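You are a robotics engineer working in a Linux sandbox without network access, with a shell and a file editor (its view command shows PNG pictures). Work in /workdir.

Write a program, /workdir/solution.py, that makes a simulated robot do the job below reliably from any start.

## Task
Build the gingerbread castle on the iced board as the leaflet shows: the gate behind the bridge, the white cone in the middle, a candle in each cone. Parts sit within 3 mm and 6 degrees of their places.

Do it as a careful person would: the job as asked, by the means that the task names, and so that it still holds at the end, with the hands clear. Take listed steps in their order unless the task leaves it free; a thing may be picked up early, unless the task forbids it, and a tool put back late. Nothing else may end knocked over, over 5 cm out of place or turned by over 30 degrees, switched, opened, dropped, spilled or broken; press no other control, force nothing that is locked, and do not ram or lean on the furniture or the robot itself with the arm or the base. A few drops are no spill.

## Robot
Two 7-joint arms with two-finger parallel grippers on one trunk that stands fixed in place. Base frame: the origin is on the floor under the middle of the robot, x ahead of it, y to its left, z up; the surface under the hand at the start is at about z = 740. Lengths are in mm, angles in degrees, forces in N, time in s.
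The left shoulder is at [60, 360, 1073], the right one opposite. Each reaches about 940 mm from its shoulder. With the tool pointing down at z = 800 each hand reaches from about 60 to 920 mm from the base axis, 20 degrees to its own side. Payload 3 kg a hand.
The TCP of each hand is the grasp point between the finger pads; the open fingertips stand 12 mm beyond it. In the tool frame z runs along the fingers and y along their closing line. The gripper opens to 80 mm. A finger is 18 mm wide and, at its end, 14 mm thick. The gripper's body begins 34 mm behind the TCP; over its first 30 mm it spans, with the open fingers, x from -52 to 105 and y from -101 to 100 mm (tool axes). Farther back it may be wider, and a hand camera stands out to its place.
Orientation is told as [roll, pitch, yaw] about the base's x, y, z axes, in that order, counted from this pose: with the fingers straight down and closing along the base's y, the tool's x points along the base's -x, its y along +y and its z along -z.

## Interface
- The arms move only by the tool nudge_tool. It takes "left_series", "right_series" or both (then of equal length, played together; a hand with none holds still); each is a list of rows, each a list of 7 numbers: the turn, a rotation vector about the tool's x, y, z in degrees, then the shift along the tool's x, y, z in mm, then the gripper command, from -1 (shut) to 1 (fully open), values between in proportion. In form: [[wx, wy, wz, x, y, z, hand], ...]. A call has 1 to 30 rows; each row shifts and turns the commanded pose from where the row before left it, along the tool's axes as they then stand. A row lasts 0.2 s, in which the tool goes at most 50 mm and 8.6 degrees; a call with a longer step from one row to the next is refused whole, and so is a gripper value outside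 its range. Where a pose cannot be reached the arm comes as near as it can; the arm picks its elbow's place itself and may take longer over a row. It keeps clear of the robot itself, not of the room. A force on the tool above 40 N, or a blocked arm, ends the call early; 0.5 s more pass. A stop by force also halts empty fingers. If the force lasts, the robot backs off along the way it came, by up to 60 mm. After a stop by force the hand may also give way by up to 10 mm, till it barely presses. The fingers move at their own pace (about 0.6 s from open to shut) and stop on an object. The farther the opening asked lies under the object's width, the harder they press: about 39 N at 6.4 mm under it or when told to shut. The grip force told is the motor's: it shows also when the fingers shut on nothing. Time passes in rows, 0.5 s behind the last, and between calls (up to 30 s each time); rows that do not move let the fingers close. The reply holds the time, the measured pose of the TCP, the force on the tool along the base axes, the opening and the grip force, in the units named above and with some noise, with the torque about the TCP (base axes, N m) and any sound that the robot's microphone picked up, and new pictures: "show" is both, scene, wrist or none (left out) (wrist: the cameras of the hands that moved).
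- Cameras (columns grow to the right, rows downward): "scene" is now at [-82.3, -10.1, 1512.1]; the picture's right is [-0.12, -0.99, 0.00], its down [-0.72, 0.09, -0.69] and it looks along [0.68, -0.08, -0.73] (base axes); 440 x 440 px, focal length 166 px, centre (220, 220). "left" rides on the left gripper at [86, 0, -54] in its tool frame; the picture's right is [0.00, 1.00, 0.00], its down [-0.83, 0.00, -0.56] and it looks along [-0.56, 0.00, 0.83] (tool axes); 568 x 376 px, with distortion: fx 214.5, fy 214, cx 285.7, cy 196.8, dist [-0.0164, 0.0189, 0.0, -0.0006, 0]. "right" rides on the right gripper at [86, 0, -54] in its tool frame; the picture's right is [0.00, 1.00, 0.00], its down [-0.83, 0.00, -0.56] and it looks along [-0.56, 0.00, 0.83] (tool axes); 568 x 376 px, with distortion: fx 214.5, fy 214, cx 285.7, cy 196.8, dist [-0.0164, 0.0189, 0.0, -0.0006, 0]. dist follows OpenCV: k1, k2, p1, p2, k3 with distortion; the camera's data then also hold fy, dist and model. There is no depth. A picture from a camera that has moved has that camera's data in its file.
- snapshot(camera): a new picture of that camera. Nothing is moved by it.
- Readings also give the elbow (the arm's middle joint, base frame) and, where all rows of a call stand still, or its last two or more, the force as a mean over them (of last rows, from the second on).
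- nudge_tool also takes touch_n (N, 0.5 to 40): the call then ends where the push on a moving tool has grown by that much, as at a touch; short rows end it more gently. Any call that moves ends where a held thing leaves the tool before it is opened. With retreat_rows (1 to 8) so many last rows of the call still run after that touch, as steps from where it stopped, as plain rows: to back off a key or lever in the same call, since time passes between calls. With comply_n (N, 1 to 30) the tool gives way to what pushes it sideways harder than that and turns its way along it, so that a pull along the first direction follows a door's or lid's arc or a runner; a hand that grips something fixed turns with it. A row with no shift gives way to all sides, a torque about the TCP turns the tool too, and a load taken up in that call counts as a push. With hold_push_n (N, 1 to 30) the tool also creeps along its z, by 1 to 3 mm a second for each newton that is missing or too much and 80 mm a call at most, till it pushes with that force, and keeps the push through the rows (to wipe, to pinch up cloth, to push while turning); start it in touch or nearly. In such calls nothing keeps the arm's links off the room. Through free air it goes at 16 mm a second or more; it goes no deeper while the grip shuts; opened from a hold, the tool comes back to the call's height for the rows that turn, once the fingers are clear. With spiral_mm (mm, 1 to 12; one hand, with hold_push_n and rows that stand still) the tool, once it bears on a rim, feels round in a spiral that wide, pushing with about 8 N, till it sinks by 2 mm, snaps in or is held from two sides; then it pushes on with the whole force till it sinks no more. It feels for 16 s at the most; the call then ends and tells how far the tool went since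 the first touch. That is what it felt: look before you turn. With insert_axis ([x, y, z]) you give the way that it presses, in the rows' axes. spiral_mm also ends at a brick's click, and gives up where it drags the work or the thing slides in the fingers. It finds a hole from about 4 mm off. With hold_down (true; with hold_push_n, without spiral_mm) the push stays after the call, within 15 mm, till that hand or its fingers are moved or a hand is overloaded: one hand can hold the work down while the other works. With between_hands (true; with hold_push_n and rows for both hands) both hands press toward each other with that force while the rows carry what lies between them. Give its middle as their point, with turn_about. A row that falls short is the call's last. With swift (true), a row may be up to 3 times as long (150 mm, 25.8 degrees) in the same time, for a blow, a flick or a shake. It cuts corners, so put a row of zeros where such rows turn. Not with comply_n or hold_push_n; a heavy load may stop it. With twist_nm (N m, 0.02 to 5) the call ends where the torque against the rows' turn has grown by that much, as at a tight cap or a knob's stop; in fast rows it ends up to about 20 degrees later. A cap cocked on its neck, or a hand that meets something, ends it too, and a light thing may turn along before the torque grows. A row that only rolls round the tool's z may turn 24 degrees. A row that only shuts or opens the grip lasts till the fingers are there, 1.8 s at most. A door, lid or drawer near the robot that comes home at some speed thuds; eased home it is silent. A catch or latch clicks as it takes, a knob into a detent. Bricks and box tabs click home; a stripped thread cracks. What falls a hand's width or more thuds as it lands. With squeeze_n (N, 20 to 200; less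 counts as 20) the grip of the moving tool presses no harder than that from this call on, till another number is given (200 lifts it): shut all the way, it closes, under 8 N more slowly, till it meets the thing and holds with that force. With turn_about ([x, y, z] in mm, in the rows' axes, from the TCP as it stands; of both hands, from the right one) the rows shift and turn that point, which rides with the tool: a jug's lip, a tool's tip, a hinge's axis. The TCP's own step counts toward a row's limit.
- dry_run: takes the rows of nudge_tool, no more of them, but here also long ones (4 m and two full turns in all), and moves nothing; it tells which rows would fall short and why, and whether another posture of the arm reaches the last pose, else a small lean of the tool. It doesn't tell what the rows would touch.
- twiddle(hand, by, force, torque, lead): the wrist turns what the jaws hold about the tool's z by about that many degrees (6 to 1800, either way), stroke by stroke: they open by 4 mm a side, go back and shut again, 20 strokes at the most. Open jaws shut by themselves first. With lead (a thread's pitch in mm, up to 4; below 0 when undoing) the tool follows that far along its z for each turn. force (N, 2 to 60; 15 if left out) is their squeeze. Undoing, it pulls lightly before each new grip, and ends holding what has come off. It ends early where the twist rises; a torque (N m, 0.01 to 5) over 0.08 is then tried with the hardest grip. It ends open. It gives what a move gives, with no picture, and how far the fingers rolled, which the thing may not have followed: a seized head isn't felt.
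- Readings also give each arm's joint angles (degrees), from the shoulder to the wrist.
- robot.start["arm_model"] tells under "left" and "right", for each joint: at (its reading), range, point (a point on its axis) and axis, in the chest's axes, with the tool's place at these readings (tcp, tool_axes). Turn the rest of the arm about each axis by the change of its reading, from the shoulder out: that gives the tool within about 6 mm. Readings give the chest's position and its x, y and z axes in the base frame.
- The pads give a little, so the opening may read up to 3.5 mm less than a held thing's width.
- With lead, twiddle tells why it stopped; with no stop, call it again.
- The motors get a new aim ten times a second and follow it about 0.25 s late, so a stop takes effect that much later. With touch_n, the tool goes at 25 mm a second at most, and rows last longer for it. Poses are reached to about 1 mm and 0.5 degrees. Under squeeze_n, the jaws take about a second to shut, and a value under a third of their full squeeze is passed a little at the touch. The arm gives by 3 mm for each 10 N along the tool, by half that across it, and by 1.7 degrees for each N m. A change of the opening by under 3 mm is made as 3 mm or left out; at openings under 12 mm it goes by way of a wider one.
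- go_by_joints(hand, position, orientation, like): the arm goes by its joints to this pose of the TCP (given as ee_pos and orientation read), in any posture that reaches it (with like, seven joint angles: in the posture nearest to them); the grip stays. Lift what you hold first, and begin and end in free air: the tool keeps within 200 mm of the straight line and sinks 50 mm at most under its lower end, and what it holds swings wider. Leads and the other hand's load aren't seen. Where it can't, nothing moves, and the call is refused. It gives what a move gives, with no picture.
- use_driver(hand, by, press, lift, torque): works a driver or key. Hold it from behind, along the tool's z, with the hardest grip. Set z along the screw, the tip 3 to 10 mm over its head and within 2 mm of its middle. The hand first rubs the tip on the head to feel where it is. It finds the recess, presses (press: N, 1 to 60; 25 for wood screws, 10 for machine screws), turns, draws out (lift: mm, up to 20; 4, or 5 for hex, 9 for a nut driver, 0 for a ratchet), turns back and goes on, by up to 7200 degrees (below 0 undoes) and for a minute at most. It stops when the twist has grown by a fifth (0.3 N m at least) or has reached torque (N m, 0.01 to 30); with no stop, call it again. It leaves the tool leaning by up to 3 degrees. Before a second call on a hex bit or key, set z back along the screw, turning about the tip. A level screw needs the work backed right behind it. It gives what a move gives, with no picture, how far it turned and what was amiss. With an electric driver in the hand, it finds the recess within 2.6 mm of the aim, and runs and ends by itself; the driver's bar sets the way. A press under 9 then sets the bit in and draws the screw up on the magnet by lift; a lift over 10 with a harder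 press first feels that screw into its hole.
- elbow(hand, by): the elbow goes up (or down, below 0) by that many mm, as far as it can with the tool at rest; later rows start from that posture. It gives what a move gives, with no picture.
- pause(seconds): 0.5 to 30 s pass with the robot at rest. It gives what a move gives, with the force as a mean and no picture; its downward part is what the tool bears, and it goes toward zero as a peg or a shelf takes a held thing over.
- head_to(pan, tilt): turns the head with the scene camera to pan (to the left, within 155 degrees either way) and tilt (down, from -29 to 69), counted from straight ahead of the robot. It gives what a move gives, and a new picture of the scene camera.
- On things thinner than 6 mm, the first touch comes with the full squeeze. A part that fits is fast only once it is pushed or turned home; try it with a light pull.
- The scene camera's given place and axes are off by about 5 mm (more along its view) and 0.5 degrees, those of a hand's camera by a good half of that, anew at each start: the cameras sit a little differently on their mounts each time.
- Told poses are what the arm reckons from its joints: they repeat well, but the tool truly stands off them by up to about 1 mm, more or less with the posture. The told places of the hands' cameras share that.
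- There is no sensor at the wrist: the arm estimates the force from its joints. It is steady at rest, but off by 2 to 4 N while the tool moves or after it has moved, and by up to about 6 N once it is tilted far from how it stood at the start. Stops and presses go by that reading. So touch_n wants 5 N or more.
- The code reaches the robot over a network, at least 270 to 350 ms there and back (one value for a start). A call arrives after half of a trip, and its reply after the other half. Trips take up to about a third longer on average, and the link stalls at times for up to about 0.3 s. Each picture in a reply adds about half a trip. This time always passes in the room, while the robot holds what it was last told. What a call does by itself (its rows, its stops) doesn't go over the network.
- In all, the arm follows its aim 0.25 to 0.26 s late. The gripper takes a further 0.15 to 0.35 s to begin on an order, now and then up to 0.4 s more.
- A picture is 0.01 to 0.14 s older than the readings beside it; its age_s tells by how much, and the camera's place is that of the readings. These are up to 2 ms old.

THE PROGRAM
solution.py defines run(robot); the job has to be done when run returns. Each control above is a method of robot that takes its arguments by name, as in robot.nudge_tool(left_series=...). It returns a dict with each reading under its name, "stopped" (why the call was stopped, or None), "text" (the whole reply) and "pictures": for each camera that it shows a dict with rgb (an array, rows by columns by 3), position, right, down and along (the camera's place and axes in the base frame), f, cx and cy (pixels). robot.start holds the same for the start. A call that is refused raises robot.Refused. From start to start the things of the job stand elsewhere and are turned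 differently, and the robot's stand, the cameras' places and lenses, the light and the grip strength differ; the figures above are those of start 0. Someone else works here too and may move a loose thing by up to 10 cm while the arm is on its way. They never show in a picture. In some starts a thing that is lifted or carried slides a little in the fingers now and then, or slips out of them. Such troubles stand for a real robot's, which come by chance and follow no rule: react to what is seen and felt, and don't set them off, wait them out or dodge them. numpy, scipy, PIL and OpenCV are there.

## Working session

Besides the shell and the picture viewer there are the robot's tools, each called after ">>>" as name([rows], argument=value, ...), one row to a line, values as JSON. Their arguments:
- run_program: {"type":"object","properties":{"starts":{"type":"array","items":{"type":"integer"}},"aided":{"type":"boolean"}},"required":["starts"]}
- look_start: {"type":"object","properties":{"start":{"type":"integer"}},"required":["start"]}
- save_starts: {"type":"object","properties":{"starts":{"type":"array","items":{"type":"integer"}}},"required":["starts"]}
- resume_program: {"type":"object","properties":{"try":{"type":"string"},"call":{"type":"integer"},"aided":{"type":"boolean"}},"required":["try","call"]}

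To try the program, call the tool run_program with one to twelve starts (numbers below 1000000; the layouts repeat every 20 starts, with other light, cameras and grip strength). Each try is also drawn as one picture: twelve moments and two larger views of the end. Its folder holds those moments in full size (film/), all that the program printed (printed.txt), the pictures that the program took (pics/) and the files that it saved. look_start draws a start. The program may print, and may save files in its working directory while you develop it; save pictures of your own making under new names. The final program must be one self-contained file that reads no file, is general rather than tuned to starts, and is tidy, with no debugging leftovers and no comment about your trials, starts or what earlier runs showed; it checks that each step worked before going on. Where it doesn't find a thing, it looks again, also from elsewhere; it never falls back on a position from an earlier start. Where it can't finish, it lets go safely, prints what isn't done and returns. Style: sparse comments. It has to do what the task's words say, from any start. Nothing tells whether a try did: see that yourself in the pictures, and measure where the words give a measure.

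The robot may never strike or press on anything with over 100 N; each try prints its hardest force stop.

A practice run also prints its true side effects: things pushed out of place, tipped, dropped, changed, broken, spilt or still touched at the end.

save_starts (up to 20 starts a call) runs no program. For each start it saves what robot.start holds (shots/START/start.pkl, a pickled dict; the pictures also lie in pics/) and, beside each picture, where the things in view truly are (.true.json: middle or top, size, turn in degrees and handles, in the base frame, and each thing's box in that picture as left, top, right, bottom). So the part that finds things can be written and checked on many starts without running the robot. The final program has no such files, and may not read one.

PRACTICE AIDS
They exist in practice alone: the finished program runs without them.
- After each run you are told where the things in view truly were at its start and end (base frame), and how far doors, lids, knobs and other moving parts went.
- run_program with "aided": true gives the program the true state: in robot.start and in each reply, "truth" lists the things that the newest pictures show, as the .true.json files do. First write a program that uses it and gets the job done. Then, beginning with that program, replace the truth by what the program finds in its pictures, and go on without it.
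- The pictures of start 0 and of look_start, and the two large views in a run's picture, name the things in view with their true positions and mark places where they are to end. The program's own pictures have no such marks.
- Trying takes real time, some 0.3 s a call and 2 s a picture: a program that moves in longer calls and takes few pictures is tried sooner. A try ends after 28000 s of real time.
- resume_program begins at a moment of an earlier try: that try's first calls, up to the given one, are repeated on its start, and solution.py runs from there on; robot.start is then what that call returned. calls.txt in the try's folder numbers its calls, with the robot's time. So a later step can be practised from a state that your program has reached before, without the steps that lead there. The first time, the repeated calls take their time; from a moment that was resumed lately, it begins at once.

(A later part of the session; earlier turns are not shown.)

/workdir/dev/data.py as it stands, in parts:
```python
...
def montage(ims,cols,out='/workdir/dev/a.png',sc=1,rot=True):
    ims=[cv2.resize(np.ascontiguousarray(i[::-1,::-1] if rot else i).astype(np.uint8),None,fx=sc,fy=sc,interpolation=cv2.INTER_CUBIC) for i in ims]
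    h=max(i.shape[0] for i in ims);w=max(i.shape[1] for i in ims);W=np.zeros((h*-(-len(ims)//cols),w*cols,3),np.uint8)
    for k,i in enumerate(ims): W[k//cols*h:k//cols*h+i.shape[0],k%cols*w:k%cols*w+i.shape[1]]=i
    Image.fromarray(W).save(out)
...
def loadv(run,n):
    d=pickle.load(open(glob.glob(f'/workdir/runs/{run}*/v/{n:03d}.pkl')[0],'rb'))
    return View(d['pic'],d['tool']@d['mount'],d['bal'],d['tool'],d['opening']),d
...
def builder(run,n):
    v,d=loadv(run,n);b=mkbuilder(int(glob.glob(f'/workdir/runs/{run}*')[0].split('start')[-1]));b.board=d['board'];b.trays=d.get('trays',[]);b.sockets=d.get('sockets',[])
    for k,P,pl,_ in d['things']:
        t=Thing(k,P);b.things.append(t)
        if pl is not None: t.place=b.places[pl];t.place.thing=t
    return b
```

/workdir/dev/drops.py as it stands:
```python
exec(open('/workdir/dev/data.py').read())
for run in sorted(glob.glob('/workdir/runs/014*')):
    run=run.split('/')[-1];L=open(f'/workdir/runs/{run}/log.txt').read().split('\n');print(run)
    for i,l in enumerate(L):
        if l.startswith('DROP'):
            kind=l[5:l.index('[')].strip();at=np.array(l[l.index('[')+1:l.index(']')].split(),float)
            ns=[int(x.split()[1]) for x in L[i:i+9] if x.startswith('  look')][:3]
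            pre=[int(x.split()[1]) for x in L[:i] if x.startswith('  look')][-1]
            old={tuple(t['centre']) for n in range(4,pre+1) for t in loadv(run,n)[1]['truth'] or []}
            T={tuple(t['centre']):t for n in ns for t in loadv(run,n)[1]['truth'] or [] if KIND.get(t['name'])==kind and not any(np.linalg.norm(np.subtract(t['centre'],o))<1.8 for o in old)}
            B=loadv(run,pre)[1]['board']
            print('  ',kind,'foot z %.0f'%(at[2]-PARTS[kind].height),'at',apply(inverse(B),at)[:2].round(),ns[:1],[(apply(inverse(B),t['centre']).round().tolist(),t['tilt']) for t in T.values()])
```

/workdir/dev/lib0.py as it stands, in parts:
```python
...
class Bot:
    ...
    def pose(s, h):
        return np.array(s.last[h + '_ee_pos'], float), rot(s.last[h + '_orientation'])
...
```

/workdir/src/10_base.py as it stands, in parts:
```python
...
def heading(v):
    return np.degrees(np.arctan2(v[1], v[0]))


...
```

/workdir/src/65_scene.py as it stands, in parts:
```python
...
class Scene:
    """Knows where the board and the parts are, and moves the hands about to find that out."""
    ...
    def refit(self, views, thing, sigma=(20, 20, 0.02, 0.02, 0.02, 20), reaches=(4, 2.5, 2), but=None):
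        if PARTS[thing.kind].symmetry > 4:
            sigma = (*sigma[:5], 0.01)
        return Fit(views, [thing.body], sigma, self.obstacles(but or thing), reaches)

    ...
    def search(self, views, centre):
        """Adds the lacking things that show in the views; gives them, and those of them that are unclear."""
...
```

```bash
cd /workdir && sed -i 's/PARTS\[kind\].height)/PARTS[kind].heights[0])/' dev/drops.py && python3 dev/drops.py | cut -c1-200; cat > dev/t.py <<'EOF'
exec(open('/workdir/dev/data.py').read())
vs=[loadv('018_start142',n) for n in (33,34,35)]+[loadv('018_start140',n) for n in (4,5,6)]
montage([v.rgb for v,_ in vs],3,sc=1.1)
EOF
python3 dev/t.py
```

```text
014_start60
014_start61
   keep foot z 874 at [-298.   -2.] [15] [([-262.0, 6890.0, -60702.0], 0)]
   tower foot z 896 at [-62.  62.] [20] [([-119.0, 63.0, 12.0], 110)]
   tower foot z 895 at [-102.   26.] [25] [([-131.0, -54.0, 0.0], 90)]
   tower foot z 880 at [-384.  -86.] [30] []
   tower foot z 832 at [ 62. -61.] [36] [([62.0, -62.0, 40.0], 0)]
   wall foot z 862 at [-1. 62.] [42] [([-1.0, 62.0, 33.0], 0)]
   wall foot z 894 at [309.  -2.] [47] []
   wall foot z 894 at [62.  1.] [52] [([57.0, 132.0, 30.0], 175)]
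014_start62
   tower foot z 902 at [-174.   52.] [21] [([1400.0, 6869.0, -60779.0], 102), ([-206.0, 34.0, 32.0], 0)]
   tower foot z 903 at [-205.  -44.] [26] [([4434.0, 7074.0, -60722.0], 1)]
   tower foot z 857 at [-62. -61.] [32] [([-84.0, -176.0, -0.0], 90)]
   tower foot z 818 at [ 62. -62.] [38] [([62.0, -63.0, 40.0], 0)]
   wall foot z 902 at [-1. 63.] [43] [([-4.0, 65.0, 33.0], 0)]
   wall foot z 881 at [-62.   0.] [49] [([-62.0, 0.0, 33.0], 0)]
   wall foot z 862 at [277.  73.] [54] [([279.0, 47.0, 14.0], 69)]
014_start64
   bridge foot z 901 at [ -0. -91.] [60] []
   pink cone foot z 862 at [-260.  -46.] [65] []
   pink cone foot z 902 at [-363.  -52.] [70] [([-416.0, -72.0, 10.0], 0)]
   pink cone foot z 850 at [ 62. -62.] [77] []
   pink cone foot z 924 at [-437.  -15.] [82] []
   white cone foot z 923 at [-347.  -30.] [87] [([-347.0, -29.0, 12.0], 0)]
014_start66
   tower foot z 902 at [-194.   23.] [20] [([169.0, 7053.0, -60718.0], 1)]
   tower foot z 902 at [-227.  -65.] [25] [([3075.0, 7799.0, -60721.0], 0)]
   tower foot z 901 at [-251.   12.] [30] [([1137.0, 7301.0, -60719.0], 0)]
   tower foot z 902 at [-187.  -93.] [35] [([-230.0, -164.0, 5.0], 90)]
   wall foot z 862 at [349. 176.] [40] []
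   wall foot z 862 at [372.  62.] [45] []
   wall foot z 902 at [385.   5.] [50] [([386.0, 8.0, 19.0], 4)]
014_start67
   bridge foot z 901 at [-15. -88.] [61] []
   pink cone foot z 902 at [-237. -122.] [66] [([-237.0, -124.0, 10.0], 0)]
   pink cone foot z 902 at [49. 53.] [71] [([-420.0, -120.0, 10.0], 0), ([-240.0, -117.0, 10.0], 0), ([-419.0, -193.0, 10.0], 0), ([-0.0, 53.0, 76.0], 58)]
   pink cone foot z 858 at [-62. -62.] [77] [([-63.0, -63.0, 104.0], 0), ([-63.0, -62.0, 123.0], 1)]
   pink cone foot z 923 at [-65. -96.] [82] [([-124.0, -111.0, 6.0], 0)]
   white cone foot z 886 at [-1. -0.] [88] [([-2.0, 0.0, 123.0], 0), ([-1.0, 0.0, 143.0], 1)]
014_start69
   pink cone foot z 876 at [-62.  62.] [66] [([-63.0, 61.0, 124.0], 0), ([-129.0, -55.0, -5.0], 104)]
   pink cone foot z 880 at [61. 63.] [73] [([62.0, 63.0, 104.0], 0)]
   pink cone foot z 902 at [-75. -70.] [78] [([-131.0, -102.0, 7.0], 0)]
   pink cone foot z 858 at [ 62. -62.] [84] [([62.0, -62.0, 105.0], 1)]
   white cone foot z 924 at [ 1. -0.] [91] [([-37.0, -17.0, 85.0], 18)]
014_start70
014_start72
   tower foot z 818 at [62. 62.] [21] [([63.0, 62.0, 40.0], 0)]
   tower foot z 862 at [-397.  107.] [26] []
   tower foot z 789 at [ 61. -62.] [32] [([61.0, -63.0, 62.0], 0)]
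   tower foot z 902 at [-216.   94.] [36] [([3699.0, 6410.0, -60716.0], 0)]
   wall foot z 851 at [ 0. 62.] [43] [([2.0, 61.0, 33.0], 0)]
   wall foot z 901 at [69. -2.] [48] [([92.0, -13.0, 33.0], 0)]
   wall foot z 862 at [294.  44.] [53] []
   gate foot z 902 at [124. -41.] [58] [([189.0, -32.0, 23.0], 5)]
014_start73
   tower foot z 791 at [-60.  62.] [21] [([-62.0, 62.0, 60.0], 0)]
   tower foot z 902 at [-212.    8.] [25] [([-212.0, 1.0, 27.0], 53), ([-135.0, -8.0, 14.0], 82)]
   tower foot z 832 at [-201.   66.] [30] []
   wall foot z 877 at [-1. 62.] [40] [([0.0, 61.0, 33.0], 0)]
   wall foot z 902 at [ 42. -14.] [45] [([81.0, -21.0, 33.0], 0)]
   wall foot z 890 at [315. 122.] [50] []
```

View /workdir/dev/a.png

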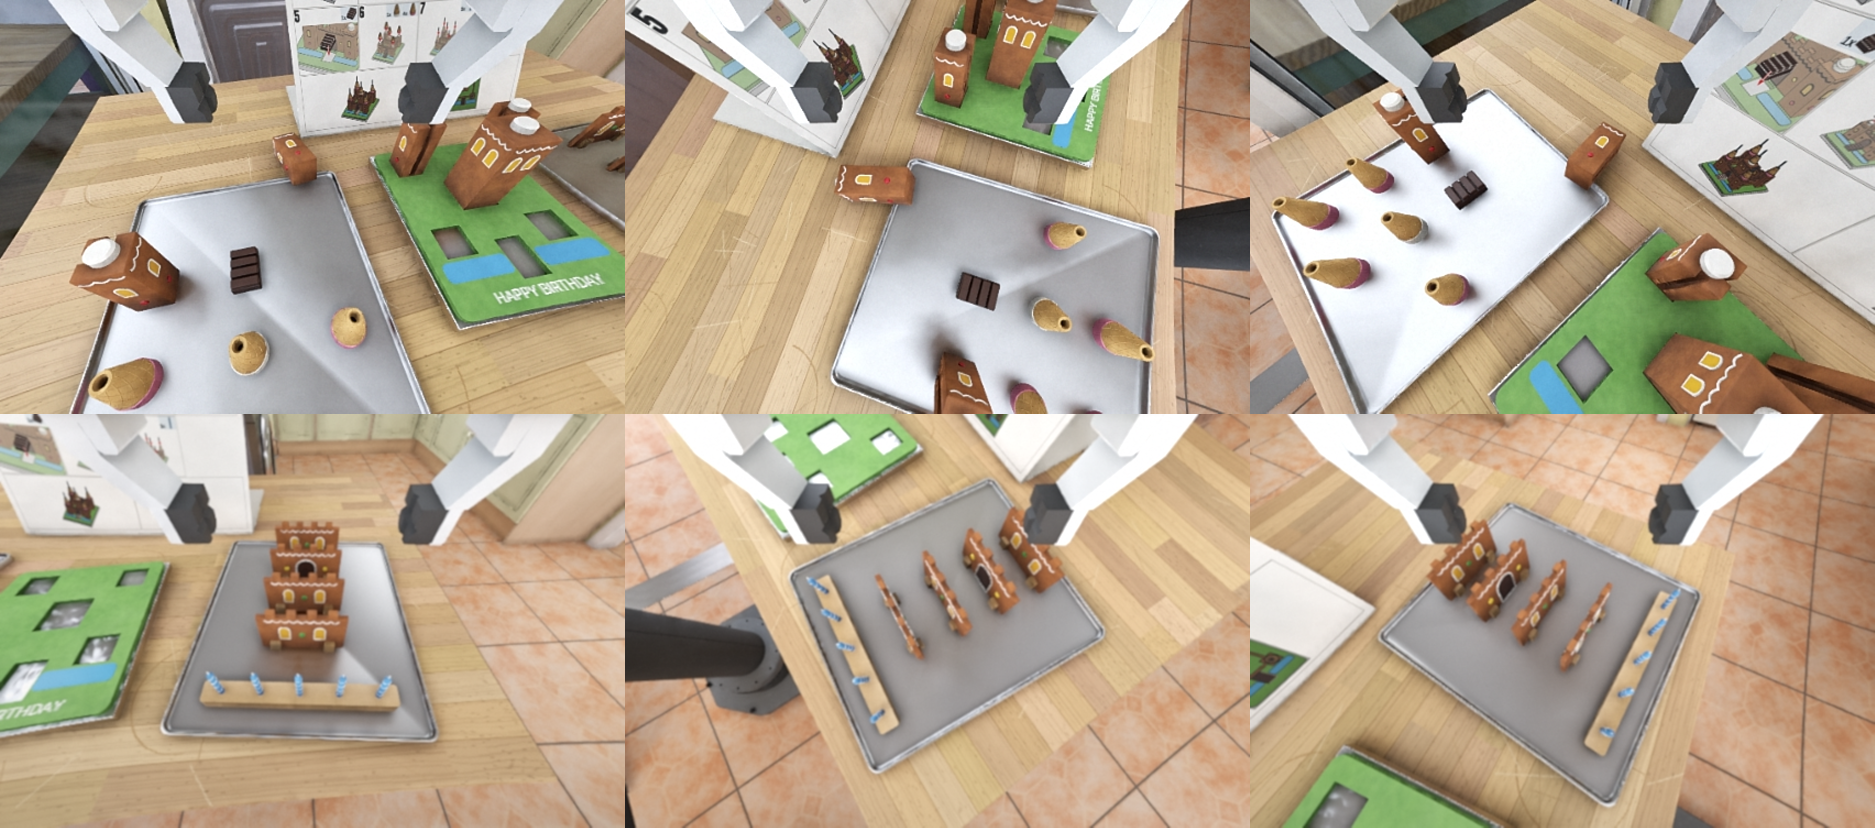

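```bash
cd /workdir && grep -B14 -A32 "not seen in the hand call 259" runs/018_start141/log.txt | cut -c1-170; cat > dev/t.py <<'EOF'
exec(open('/workdir/dev/data.py').read())
run='018_start140';views=[loadv(run,n)[0] for n in (4,5,6)];B=builder(run,4);B.things=[]
_s=Scene.settle
def s(self,views,thing):
    p=thing.pose;f=_s(self,views,thing)
    if thing.kind in('wall','gate'): print(thing.kind,p[:3,3],'%.0f'%heading(p[:,0]),thing.pose[:3,3],'%.0f'%heading(thing.pose[:,0]),'q%.2f n%d'%(f.share,f.support),len(self.things))
    return f
Scene.settle=s
B.search(views,B.centre+(0,-315,0))
for t in B.things: print(t.kind,'%.2f'%B.refit(views,t).share)
EOF
python3 dev/t.py
```

```text
      fit board [-0.2  0.1 -0.  -0.  -0.1  0. ] q0.60 n691 sd [0.1 0.1 0.1 0.  0.1 0. ] 
  look 64 right [ 562.7 -160.5  977.9] [-0.2 -0.2 21.7] open 79.6 t=514 elb [ 164. -320. 1380.]
  look 65 right [ 620.4 -171.4  986.6] [ 0.2 10.  86.6] open 79.6 t=519 elb [ 212. -309. 1358.]
  look 66 right [ 597.3 -113.2  987.1] [  0.1  10.1 -43.1] open 79.6 t=525 elb [ 205. -294. 1358.]
      fit board [ 0.   0.   0.   0.  -0.  -0.1] q0.70 n2687 sd [0.1 0.1 0.1 0.1 0.1 0. ] 
PLAN 9 bridge left direct cost 17.2 grasp 20 [-20.   -7.5] [-20.  -10.1] short 3.6 1.6s
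  look 67 left [594.7 166.7 822.2] [ -0.1 -20.   -7.4] open 47.0 t=540 elb [ 250.  268. 1322.]
      fit bridge [ 0.1 -0.  -0.4 -0.  -0.  -0.1] q0.71 n90 sd [0.1 0.4 0.3 0.  0.  0.4] 
      fit bridge [ 0.   0.2 -0.5 -0.  -0.   0. ] q0.73 n90 sd [0.1 0.6 0.4 0.  0.  0.5] 
    feel False err [-0.4  0.3  0.1] [ 0.  -0.  -0.2] F [0.5, 0.5, 0.1]
  look 68 left [594.3 166.8 761.5] [ -0.1 -20.   -7.4] open 47.0 t=544 elb [ 285.  248. 1282.]
      fit bridge [0. 0. 0. 0. 0. 0.] q0.00 n0 sd [0.5 0.5 0.5 0.  0.  0.7] 
      fit bridge [0. 0. 0. 0. 0. 0.] q0.00 n0 sd [3.  3.  0.6 0.  0.  1.5] 
  look 69 left [ 533.9 -121.   919.2] [  0.1 -20.4 -10. ] open 28.9 t=554 elb [ 194.  193. 1319.]
TROUBLE the bridge is not seen in the hand call 259
  look 70 left [ 533.  -121.   919.2] [  0.  -19.9 -10. ] open 28.9 t=558 elb [ 195.  194. 1320.]
TROUBLE the bridge is not seen in the hand call 262
  look 71 left [686.7 245.4 917.8] [ -0.3 -20.1 -52.1] open 28.9 t=566 elb [ 251.  332. 1337.]
    SLID bridge [-0.   0.6 -3.3 -1.7 -0.   0. ]
      fit bridge [-0.  0. -0. -0. -0.  0.] q0.60 n59 sd [0.2 0.3 0.2 0.3 0.5 0.4] 
    feel False err [ 0.1 -0.7  1.1] [-0.1  0.1 -0.1] F [1.1, 0.1, 0.5]
  look 72 left [685.7 245.2 778. ] [  0.1 -21.6 -52.4] open 28.9 t=571 elb [ 322.  340. 1267.]
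      fit bridge [ 0.   0.1 -0.   0.  -0.   0. ] q0.61 n59 sd [0.2 0.3 0.2 0.3 0.5 0.4] 
    feel False err [ 0.4  0.9 -0.1] [ 0.4 -0.3  0.2] F [0.4, 0.5, 0.4]
    near err [ 0.1 -0.7 -0.2] [-0.1  0.1 -0. ]
    stop left stopped in row 3 (left hand): touch [] [-0.4, 0.4, 1.0] t=576 [685.8 245.7 764.7] open 28.9
    feel True err [ 0.1 -0.2  1.1] [-0.1  0.1 -0.1] F [-0.4, 0.4, 1.0]
  look 73 left [685.  245.7 792.1] [  0.1 -21.6 -52.4] open 36.9 t=580 elb [ 315.  340. 1276.]
PLAN 9 bridge left direct cost 19.7 grasp 21 [-20.  -52.5] [-20.  -10.1] short 3.6 0.9s
  look 74 left [683.1 249.7 822.2] [  0.2 -19.9 -52.5] open 47.9 t=588 elb [ 295.  317. 1295.]
      fit bridge [-0.1 -0.2 -0.5 -0.  -0.  -0. ] q0.77 n90 sd [0.1 0.4 0.3 0.  0.  0.4] 
      fit bridge [-0.1 -0.3 -0.5 -0.  -0.   0. ] q0.77 n90 sd [0.1 0.5 0.4 0.  0.  0.5] 
    feel False err [0.1 0.7 0.6] [-0.1  0.  -0.1] F [0.7, 0.8, 0.6]
  look 75 left [683.1 249.9 762.2] [  0.2 -19.9 -52.5] open 47.9 t=593 elb [ 326.  321. 1259.]
      fit bridge [-0.  -0.1 -0.2  0.  -0.   0.1] q0.50 n81 sd [0.1 0.4 0.2 0.  0.  0.4] 
      fit bridge [-0.1 -0.2 -0.2  0.  -0.   0.2] q0.49 n82 sd [0.2 0.7 0.2 0.  0.  0.5] 
  look 76 left [ 525.7 -119.6  922. ] [ -0.1 -19.8 -10.7] open 29.1 t=604 elb [ 176.  183. 1322.]
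    SLID bridge [-0.1 -1.2  0.1 -5.2  0.  -0. ]
      fit bridge [-0.1  0.  -0.  -0.   0.  -0. ] q0.52 n55 sd [0.3 0.4 0.1 0.3 0.5 0.5] 
      fit board [-0.1 -0.  -0.4  0.  -0.   0. ] q0.71 n661 sd [0.1 0.1 0.2 0.1 0.1 0.1] 
    feel False err [-0.6  0.3  0.2] [-0.2 -0.   0. ] F [1.3, 0.1, -0.2]
  look 77 left [ 525.8 -119.3  788.2] [  0.2 -25.1 -10.1] open 29.1 t=610 elb [ 192.  119. 1249.]
      fit bridge [-0.  -0.1 -0.2  0.1  0.  -0. ] q0.16 n55 sd [0.4 0.4 0.3 0.4 0.6 0.5] 
      fit board [-0.2  0.2 -0.1 -0.  -0.   0. ] q0.47 n302 sd [0.1 0.1 0.1 0.1 0.1 0.1] 
    feel False err [ 0.2 -0.9 -0.3] [-0.2 -0.   0.1] F [0.4, -0.1, -2.1]
    near err [ 0.2  0.4 -0.2] [ 0.2 -0.1 -0.1]
    feel False err [ 0.2 -0.1  0.6] [-0.2  0.3 -0. ] F [0.4, -0.1, -0.9]
wall [ 570.08 -390.54  744.  ] 84 [ 569.59 -389.86  744.  ] 85 q0.47 n241 0
wall [ 748.08 -406.54  744.  ] 84 [ 743.09 -406.15  744.  ] 85 q0.51 n297 0
gate [ 684.08 -400.54  744.  ] 84 [ 684.92 -400.66  744.  ] 85 q0.65 n387 0
gate [ 642.08 -392.54  744.  ] 102 [ 639.24 -394.2   744.  ] 100 q0.20 n106 0
wall [ 728.08 -380.54  744.  ] 144 [ 726.41 -382.63  744.  ] 143 q0.21 n97 0
gate [ 730.08 -370.54  744.  ] 162 [ 733.65 -370.56  744.  ] 160 q0.23 n112 0
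wall [ 714.08 -370.54  744.  ] 12 [ 712.19 -370.09  744.  ] 14 q0.14 n66 0
wall [ 716.08 -446.54  744.  ] 174 [ 727.32 -450.06  744.  ] 176 q0.20 n92 0
gate [ 722.08 -430.54  744.  ] 24 [ 720.29 -423.89  744.  ] 28 q0.24 n110 0
gate [ 664.08 -424.54  744.  ] 18 [ 668.95 -423.76  744.  ] 22 q0.20 n112 0
wall [ 670.08 -372.54  744.  ] 150 [ 672.74 -372.45  744.  ] 150 q0.17 n93 0
gate [ 658.08 -412.54  744.  ] 42 [ 654.77 -407.29  744.  ] 46 q0.19 n99 0
gate [ 642.08 -392.54  744.  ] 102 [ 636.71 -394.89  744.  ] 97 q0.24 n103 3
gate 0.69
wall 0.55
wall 0.46
candle 0.62
candle 0.60
candle 0.59
candle 0.58
candle 0.57
```

```bash
cd /workdir && wc -l src/*.py && ls runs | tail -30
```

```text
  102 src/10_base.py
  190 src/20_shapes.py
  126 src/30_view.py
  106 src/40_fit.py
  222 src/45_find.py
  129 src/50_arm.py
  149 src/60_plan.py
  319 src/65_scene.py
  307 src/70_build.py
 1650 total
016_start107
016_start108
016_start113
016_start114
016_start117
016_start119
017_start123
017_start128
017_start129
017_start130
017_start131
017_start132
017_start133
017_start134
017_start135
017_start136
017_start138
017_start139
018_start130
018_start140
018_start141
018_start142
018_start143
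018_start144
018_start145
018_start146
018_start147
018_start148
018_start154
018_start157
```

```bash
cd /workdir && cat src/10_base.py src/20_shapes.py src/30_view.py
```

```text
"""Builds the gingerbread castle, guided by the hand cameras. Lengths in mm, angles in degrees."""
import collections
import contextlib
import dataclasses
import functools
import itertools

import cv2
import numpy as np
from scipy import ndimage
from scipy.spatial.transform import Rotation

TABLE = 740.0
TRAY = TABLE + 4
ICING = TABLE + 18
CRUISE = TABLE + 250
UP = np.array([0.0, 0.0, 1.0])
TOOL_DOWN = np.diag([-1.0, 1.0, -1.0, 1.0])
LENS = np.array([86.0, 0.0, -54.0])
LENS_AXIS = np.array([-0.56, 0.0, 0.83])
SIDE = {"left": 1, "right": -1}


class Trouble(Exception):
    """A step did not work; it may be tried again after a new look."""


# ---------------------------------------------------------------- frames

def frame(at=(0, 0, 0), yaw=0.0, pitch=0.0, roll=0.0):
    T = np.eye(4)
    T[:3, :3] = Rotation.from_euler("xyz", [roll, pitch, yaw], degrees=True).as_matrix()
    T[:3, 3] = at
    return T


def twist(v):
    """The frame of a shift v[:3] and a rotation vector v[3:]."""
    T = np.eye(4)
    T[:3, :3] = cv2.Rodrigues(np.radians(np.asarray(v[3:], float)))[0]
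    T[:3, 3] = v[:3]
    return T


def untwist(T):
    return np.r_[T[:3, 3], Rotation.from_matrix(T[:3, :3]).as_rotvec(degrees=True)]


def inverse(T):
    out = np.eye(4)
    out[:3, :3] = T[:3, :3].T
    out[:3, 3] = -T[:3, :3].T @ T[:3, 3]
    return out


def apply(T, points):
    return np.asarray(points, float) @ T[:3, :3].T + T[:3, 3]


def shifted(T, by):
    out = T.copy()
    out[:3, 3] += by
    return out


def at_height(T, z):
    return shifted(T, UP * (z - T[2, 3]))


def unit(v):
    return v / (np.linalg.norm(v, axis=-1, keepdims=True) + 1e-12)


def wrap(angle):
    return (angle + 180) % 360 - 180


def heading(v):
    return np.degrees(np.arctan2(v[1], v[0]))


def angle_between(a, b):
    return np.degrees(np.arccos(np.clip(np.dot(unit(a), unit(b)), -1, 1)))


def tilt(T):
    return angle_between(T[:3, 2], UP)


def upright(T, z):
    return frame((*T[:2, 3], z), heading(T[:3, 0]))


def tool_pose(at, yaw=0.0, pitch=0.0):
    return frame(at, yaw, pitch) @ TOOL_DOWN


def camera_pose(target, distance, yaw, pitch):
    """The tool pose from which the hand camera looks at target."""
    T = tool_pose(target, yaw, pitch)
    return shifted(T, -T[:3, :3] @ (LENS + LENS_AXIS * distance))


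# ---------------------------------------------------------------- shapes

def oblong(w, d, cut=0.0):
    x, y = w / 2, d / 2
    corner = [(x, y - cut), (x - cut, y)] if cut else [(x, y)]
    half = corner + [(-a, b) for a, b in corner[::-1]]
    return np.array(half + [(-a, -b) for a, b in half])


def circle(r, n=28):
    a = np.arange(n) * 2 * np.pi / n
    return r * np.c_[np.cos(a), np.sin(a)]


def along(a, b, step):
    n = max(1, int(round(np.linalg.norm(b - a) / step)))
    return a + ((np.arange(n) + 0.5) / n)[:, None] * (b - a)


class Solid:
    """A convex body through a stack of (height, outline) rings."""

    def __init__(self, colour, rings, at=(0, 0, 0), step=3.0):
        self.colour = colour
        V = np.array([np.c_[o, np.full(len(o), z)] for z, o in rings]) + at
        side = unit(np.cross(np.roll(V, -1, 1)[:-1] - V[:-1], V[1:] - V[:-1]))
        cap = np.broadcast_to(UP, V[:1].shape)
        faces = np.concatenate([-cap, side, cap])
        self.corners = V.reshape(-1, 3)
        self.normals = np.unique(faces.reshape(-1, 3).round(5), axis=0)
        self.offsets = (self.corners @ self.normals.T).max(0)
        self.middle = self.corners.mean(0)
        self.radius = np.linalg.norm(self.corners - self.middle, axis=1).max()
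        edges = []
        for k, i in np.ndindex(V.shape[:2]):
            ends = [(V[k, (i + 1) % V.shape[1]], faces[k, i])]
            if k + 1 < len(V):
                ends.append((V[k + 1, i], side[k, i - 1]))
            for end, other in ends:
                if np.linalg.norm(end - V[k, i]) > 1.4:
                    edges += [(p, unit(end - V[k, i]), faces[k + 1, i], other)
                              for p in along(V[k, i], end, step)]
        self.edges = np.array(edges)
        self.girth = -2 * self.distance(self.middle)
        box = np.random.default_rng(0).uniform(self.corners.min(0), self.corners.max(0), (400, 3))
        self.inner = box[self.distance(box) < -self.girth / 6][:100]

    def distance(self, points):
        return (points @ self.normals.T - self.offsets).max(-1)

    def hides(self, eye, points, grow):
        ray = points - eye
        length = np.linalg.norm(ray, axis=1)
        to = self.middle - eye
        hidden = to @ to - (ray @ to / length) ** 2 < (self.radius + 2) ** 2
        if not hidden.any():
            return hidden
        rate = ray[hidden] @ self.normals.T
        t = (self.offsets + grow - self.normals @ eye) / np.where(abs(rate) < 1e-9, 1e-9, rate)
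        enter = np.where(rate < 0, t, 0).max(1)
        leave = np.where(rate >= 0, t, 9).min(1)
        hidden[hidden] = (enter < leave) & (enter < 1 - 3 / length[hidden])
        return hidden


def block(colour, w, d, z0, z1, at=(0, 0, 0), step=3.0):
    return Solid(colour, [(z0, oblong(w, d)), (z1, oblong(w, d))], at, step)


def turned(colour, profile, n=28, step=2.0):
    return Solid(colour, [(z, circle(r, n)) for z, r in profile], step=step)


class Shape:
    """Solids with their foot at the origin, and outlines painted on upward faces."""

    def __init__(self, solids, painted=()):
        self.solids = solids
        self.edges = np.vstack([s.edges for s in solids] + [e for _, e in painted])
        self.corners = np.vstack([s.corners for s in solids] or [self.edges[:, 0]])
        self.probes = np.vstack([self.edges[:, 0]] + [s.middle for s in solids])
        self.height = self.corners[:, 2].max()
        self.middle = (self.corners.min(0) + self.corners.max(0)) / 2
        self.radius = np.linalg.norm(self.corners - self.middle, axis=1).max()
        self.colours = np.array([s.colour for s in solids for _ in s.edges] + [c for c, e in painted for _ in e])
        self.painted = np.arange(len(self.edges)) >= sum(len(s.edges) for s in solids)

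    def distance(self, pose, points):
        local = apply(inverse(pose), points)
        return np.min([s.distance(local) for s in self.solids], axis=0)

    def hides(self, pose, eye, points, grow):
        back = inverse(pose)
        eye, points = apply(back, eye), apply(back, points)
        hidden = np.zeros(len(points), bool)
        if (unit(points - eye) @ (self.middle - eye) > 0).any():
            for solid in self.solids:
                hidden |= solid.hides(eye, points, grow)
        return hidden


def rim(w, d, at, radius, side):
    """The border of a patch with round corners, for the icing inside it (side 1) or round it (side -1)."""
    arcs = np.radians(np.arange(0, 360, 90)[:, None] + np.linspace(0, 90, 4))
    centres = oblong(w - 2 * radius, d - 2 * radius)
    points = (centres[:, None] + radius * np.stack([np.cos(arcs), np.sin(arcs)], -1)).reshape(-1, 2)
    points = np.c_[points, np.zeros(len(points))] + at
    edges = [(p, unit(b - a), UP, side * np.cross(unit(b - a), UP))
             for a, b in zip(points, np.roll(points, -1, 0)) if np.linalg.norm(b - a) > 2
             for p in along(a, b, 3 if side < 0 else 8)]
    return "icing", np.array(edges)


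def pad_shape(opening):
    """The borders of the dark finger pads in the tool frame."""
    edges = []
    for s in (1, -1):
        for a, b, face, out in (((9, 9.5, -3), (9, 9.5, 8), (1, 0, 0), (0, 1, 0)),
                                ((9, 1, 9.7), (9, 8, 9.7), (1, 0, 0), (0, 0, 1))):
            a, b = (np.array([a, b]) + (0, opening / 2, 0)) * (1, s, 1)
            edges += [(p, unit(b - a), face, np.multiply(out, (1, s, 1))) for p in along(a, b, 0.7)]
    return Shape([], [("pad", np.array(edges))])


def tower_shape(w, h):
    body = Solid("crust", [(z, oblong(w - less, w - less, 1)) for z, less in ((0, 1.2), (0.9, 0), (h - 1.3, 0), (h, 2.6))])
    return Shape([body, turned("white", [(h, 10.5), (h + 6, 10.5), (h + 8, 8.4)])])


def panel_shape(colour, half, foot, top, centres):
    """A panel with arches of that colour painted on both faces."""
    solids = [block("crust", 99, 5.8, 0, 57.8, step=2)]
    solids += [block("crust", 9.8, 5.8, 57.8, 65.8, (x, 0, 0), 2) for x in (-33, -11, 11, 33)]
    arch = np.vstack([[(half, foot)], circle(half, 12)[:7] + (0, top - half), [(-half, foot)]])
    edges = []
    for x, side in itertools.product(centres, (1, -1)):
        points = np.insert(arch + (x, 0), 1, 2.9 * side, axis=1)
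        edges += [(p, unit(b - a), (0, side, 0), np.cross((0, -1, 0), unit(a - b)))
                  for a, b in zip(points, points[1:]) for p in along(a, b, 1.5)]
    return Shape(solids, [(colour, np.array(edges))])


def cone_shape(band):
    return Shape([turned("wafer", [(12.7, 15.3), (49.2, 6.9)]), turned(band, [(0, 16.1), (12.7, 16.1)])])


@functools.lru_cache(None)
def hand_shape(opening, whole=True):
    """The hand in the tool frame: the whole of it, or the part that its camera sees."""
    solids = [block("", 38, 202, -100, -36, step=7)]
    if whole:
        solids += [block("", 64, 64, -200, -95, step=9), block("", 26, 42, -83, -43, (-40, 0, 0), 5),
                   Solid("", [(-85, oblong(4, 28) + (93, 0)), (-66, oblong(38, 28) + (93, 0)),
                              (-48, oblong(4, 28) + (92, 0))], step=5),
                   Solid("", [(-100, oblong(4, 14) + (30, 0)), (-89, oblong(30, 14) + (38, 0)),
                              (-70, oblong(4, 14) + (82, 0))], step=6)]
    for s in (1, -1):
        def section(w, inner, outer):
            return oblong(w, outer - inner) + (0, s * (opening + inner + outer) / 2)
        solids += [Solid("", [(-9, section(18, 0, 14)), (9.5, section(18, 0, 12))]),
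                   Solid("", [(-24, section(20, 14, 26)), (-8, section(18, 7, 14))]),
                   Solid("", [(-36, section(21, 11, 27)), (-23, section(20, 13, 26))])]
    return Shape(solids)


# The castle's frame lies on the icing over the middle pocket; the bridge is on its -y side.
SPAN = 62.0
POCKET_DEPTH = 6.0
BRIDGE_AT = np.array([0.0, -91.0, 0.0])
CORNERS = [np.array([x * SPAN, y * SPAN, 0]) for x, y in ((-1, -1), (1, -1), (1, 1), (-1, 1))]
POCKETS = [(37.7, 37.7, c) for c in CORNERS] + [(49.7, 49.7, np.zeros(3)), (32, 46, BRIDGE_AT)]
MOATS = [(75.6, 21, np.array([x, -95.3, 0])) for x in (-54.4, 54.4)]
BOARD_MIDDLE = np.array([0.0, -21.9, 0.0])
BOARD = Shape([block("", 199.6, 235.4, -POCKET_DEPTH, 0, BOARD_MIDDLE, 6)],
              [rim(199.6, 235.4, BOARD_MIDDLE, 8, 1)]
              + [rim(*p, 1, -1) for p in POCKETS] + [rim(*m, 6, -1) for m in MOATS])
TRAY_SIZE = np.array([322.0, 270.0])
RIMS = Shape([block("", 6, 270, 0, 13, (x, 0, 0), 8) for x in (-158, 158)]
             + [block("", 322, 6, 0, 13, (0, y, 0), 8) for y in (-132, 132)])
SHAPES = {
    "keep": tower_shape(48, 105),
    "tower": tower_shape(35.9, 85),
    "wall": panel_shape("window", 6.5, 20, 42.5, (-20, 20)),
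    "gate": panel_shape("dark", 12.6, 8, 41, (0,)),
    "pink cone": cone_shape("pink"),
    "white cone": cone_shape("white"),
    "bridge": Shape([Solid("dark", [(0, oblong(29.8, 44)), (11, oblong(29.8, 44)), (16.1, oblong(28.2, 41.5))], step=2)]),
    "candle": Shape([turned("blue", [(0, 2.95), (53.2, 2.95), (56, 2)], 12, 1.5)]),
}


# ---------------------------------------------------------------- pictures

GREEN = np.array([-0.29, -0.51])
NEUTRAL = (np.zeros(2), 135.0)


def chroma(rgb):
    level = np.log(rgb + 10)
    return level[..., 0] - level[..., 1], level[..., 2] - level[..., 1]


def ramp(x, none, full):
    return np.clip((x - none) / (full - none), 0, 1)


def colours(rgb, balance):
    """How far each pixel has each of the colours, from 0 to 1."""
    cast, level = balance
    red, blue = chroma(rgb)
    red, blue, light = red - cast[0], blue - cast[1], rgb.mean(-1) / level
    tint = np.hypot(red, blue)
    green = ramp(red, -0.06, -0.18) * ramp(blue, -0.1, -0.3)
    return {
        "green": green,
        "icing": green * ramp(light, 0.35, 0.6),
        "blue": ramp(blue - red, 0.15, 0.4) * ramp(red, 0.05, -0.1),
        "crust": ramp(red, 0.25, 0.36) * ramp(blue, -0.1, -0.22) * ramp(light, 1.35, 1.1),
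        "wafer": ramp(blue, -0.12, -0.42) * ramp(red, -0.05, 0.08) * ramp(red, 0.42, 0.32),
        "pink": ramp(red + blue, 0.25, 0.45) * ramp(blue, -0.05, 0.05),
        "cocoa": ramp(light, 0.75, 0.55) * ramp(red, 0.06, 0.15) * ramp(blue, -0.22, -0.13) * ramp(blue, 0.14, 0.06),
        "dark": ramp(light, 0.8, 0.5) * ramp(red, -0.12, 0.04),
        "white": ramp(tint, 0.2, 0.1) * ramp(light, 0.7, 1.0),
        "window": ramp(blue, -0.55, -0.7) * ramp(red, 0.0, 0.1),
        "pad": ramp(light, 0.95, 0.6) * ramp(tint, 0.3, 0.2),
    }


def lookup(image, pixels):
    """Interpolated values of an image at pixels; zero outside it."""
    flat = pixels.reshape(-1, 2).astype(np.float32)
    rows = np.zeros((-(-max(len(flat), 1) // 512) * 512, 2), np.float32)
    rows[:len(flat)] = flat
    values = cv2.remap(image, rows.reshape(-1, 512, 2), None, cv2.INTER_LINEAR)
    return values.reshape(len(rows), -1)[:len(flat)].reshape(pixels.shape[:-1] + image.shape[2:])


class View:
    """A picture, the pose of its camera and the hand that shows in it."""

    def __init__(self, picture, pose, balance=NEUTRAL, tool=None, opening=None):
        self.rgb = np.asarray(picture["rgb"], np.float32)
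        self.light = (self.rgb / 255) ** 2.2
        self.size = np.array(self.rgb.shape[1::-1])
        self.focal = np.array([picture["f"], picture.get("fy", picture["f"])])
        self.centre = np.array([picture["cx"], picture["cy"]]) - 0.5
        self.dist = np.asarray(picture.get("dist", np.zeros(5)), float)
        self.pose, self.tool, self.opening = pose, tool, opening
        self.hand = [] if tool is None else [(hand_shape(round(opening), False), tool)]
        self.set_balance(balance)

    def set_balance(self, balance):
        self.balance = balance
        self.maps = {k: np.float32(m) for k, m in colours(cv2.GaussianBlur(self.rgb, (0, 0), 0.6), balance).items()}

    def filled(self, colour):
        """How far each pixel looks like the inside of a body with that outline colour."""
        own = np.maximum(self.maps["cocoa" if colour == "dark" else colour], self.maps["window"] * (colour == "crust"))
        return ramp(own, 0.55, 0.8) if colour == "wafer" else ramp(own, 0.15, 0.5)

    @property
    def eye(self):
        return self.pose[:3, 3]

    def project(self, points):
        """Pixels of world points; those out of the lens's field land far outside the picture."""
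        P = (points - self.eye) @ self.pose[:3, :3]
        depth = np.maximum(P[..., 2], 1e-3)
        x, y = np.clip(P[..., 0] / depth, -2, 2), np.clip(P[..., 1] / depth, -2, 2)
        k1, k2, p1, p2, k3 = self.dist
        r = x * x + y * y
        gain = 1 + r * (k1 + r * (k2 + r * k3))
        u = x * gain + 2 * p1 * x * y + p2 * (r + 2 * x * x)
        v = y * gain + 2 * p2 * x * y + p1 * (r + 2 * y * y)
        return np.stack([u, v], -1) * self.focal + self.centre

    def on_level(self, pixels, z):
        """Where the rays of these pixels meet the height z."""
        flat = (np.asarray(pixels, float) - self.centre) / self.focal
        flat = cv2.undistortPoints(flat[:, None], np.eye(3), self.dist)[:, 0]
        ray = np.c_[flat, np.ones(len(flat))] @ self.pose[:3, :3].T
        return self.eye + ray * ((z - self.eye[2]) / np.minimum(ray[:, 2], -1e-3))[:, None]

    def inside(self, pixels, margin=0):
        return ((pixels >= margin) & (pixels <= self.size - 1 - margin)).all(-1)

    def blind(self, others):
        """The pixels that the hand and these shapes cover."""
        mask = np.zeros(self.rgb.shape[:2], np.uint8)
        for shape, pose in [*self.hand, *others]:
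            for solid in shape.solids:
                points = apply(pose, solid.edges[:, 0])
                points = points[(points - self.eye) @ self.pose[:3, 2] > 5]
                if len(points):
                    cv2.fillConvexPoly(mask, cv2.convexHull(np.int32(self.project(points).round())), 1)
        return cv2.dilate(mask, np.ones((3, 3), np.uint8))

    def warmth(self, others):
        """Two maps: how far each pixel that is not covered has the table's warm colour, and which those are."""
        open_ = 1 - self.blind(others)
        red, blue = np.moveaxis(self.rgb[..., ::2] * np.exp(-self.balance[0]), -1, 0)
        return np.float32(np.dstack([ramp(red - blue, 15, 50) * open_, open_]))

    def sees(self, points, others=(), margin=2):
        seen = self.inside(self.project(points), margin)
        for shape, pose in others:
            seen[seen] = ~shape.hides(pose, self.eye, points[seen], 1.0)
        return seen


def told_pose(picture):
    pose = np.eye(4)
    pose[:3, :3] = Rotation.from_matrix(np.c_[picture["right"], picture["down"], picture["along"]]).as_matrix()
    pose[:3, 3] = picture["position"]
    return pose
```

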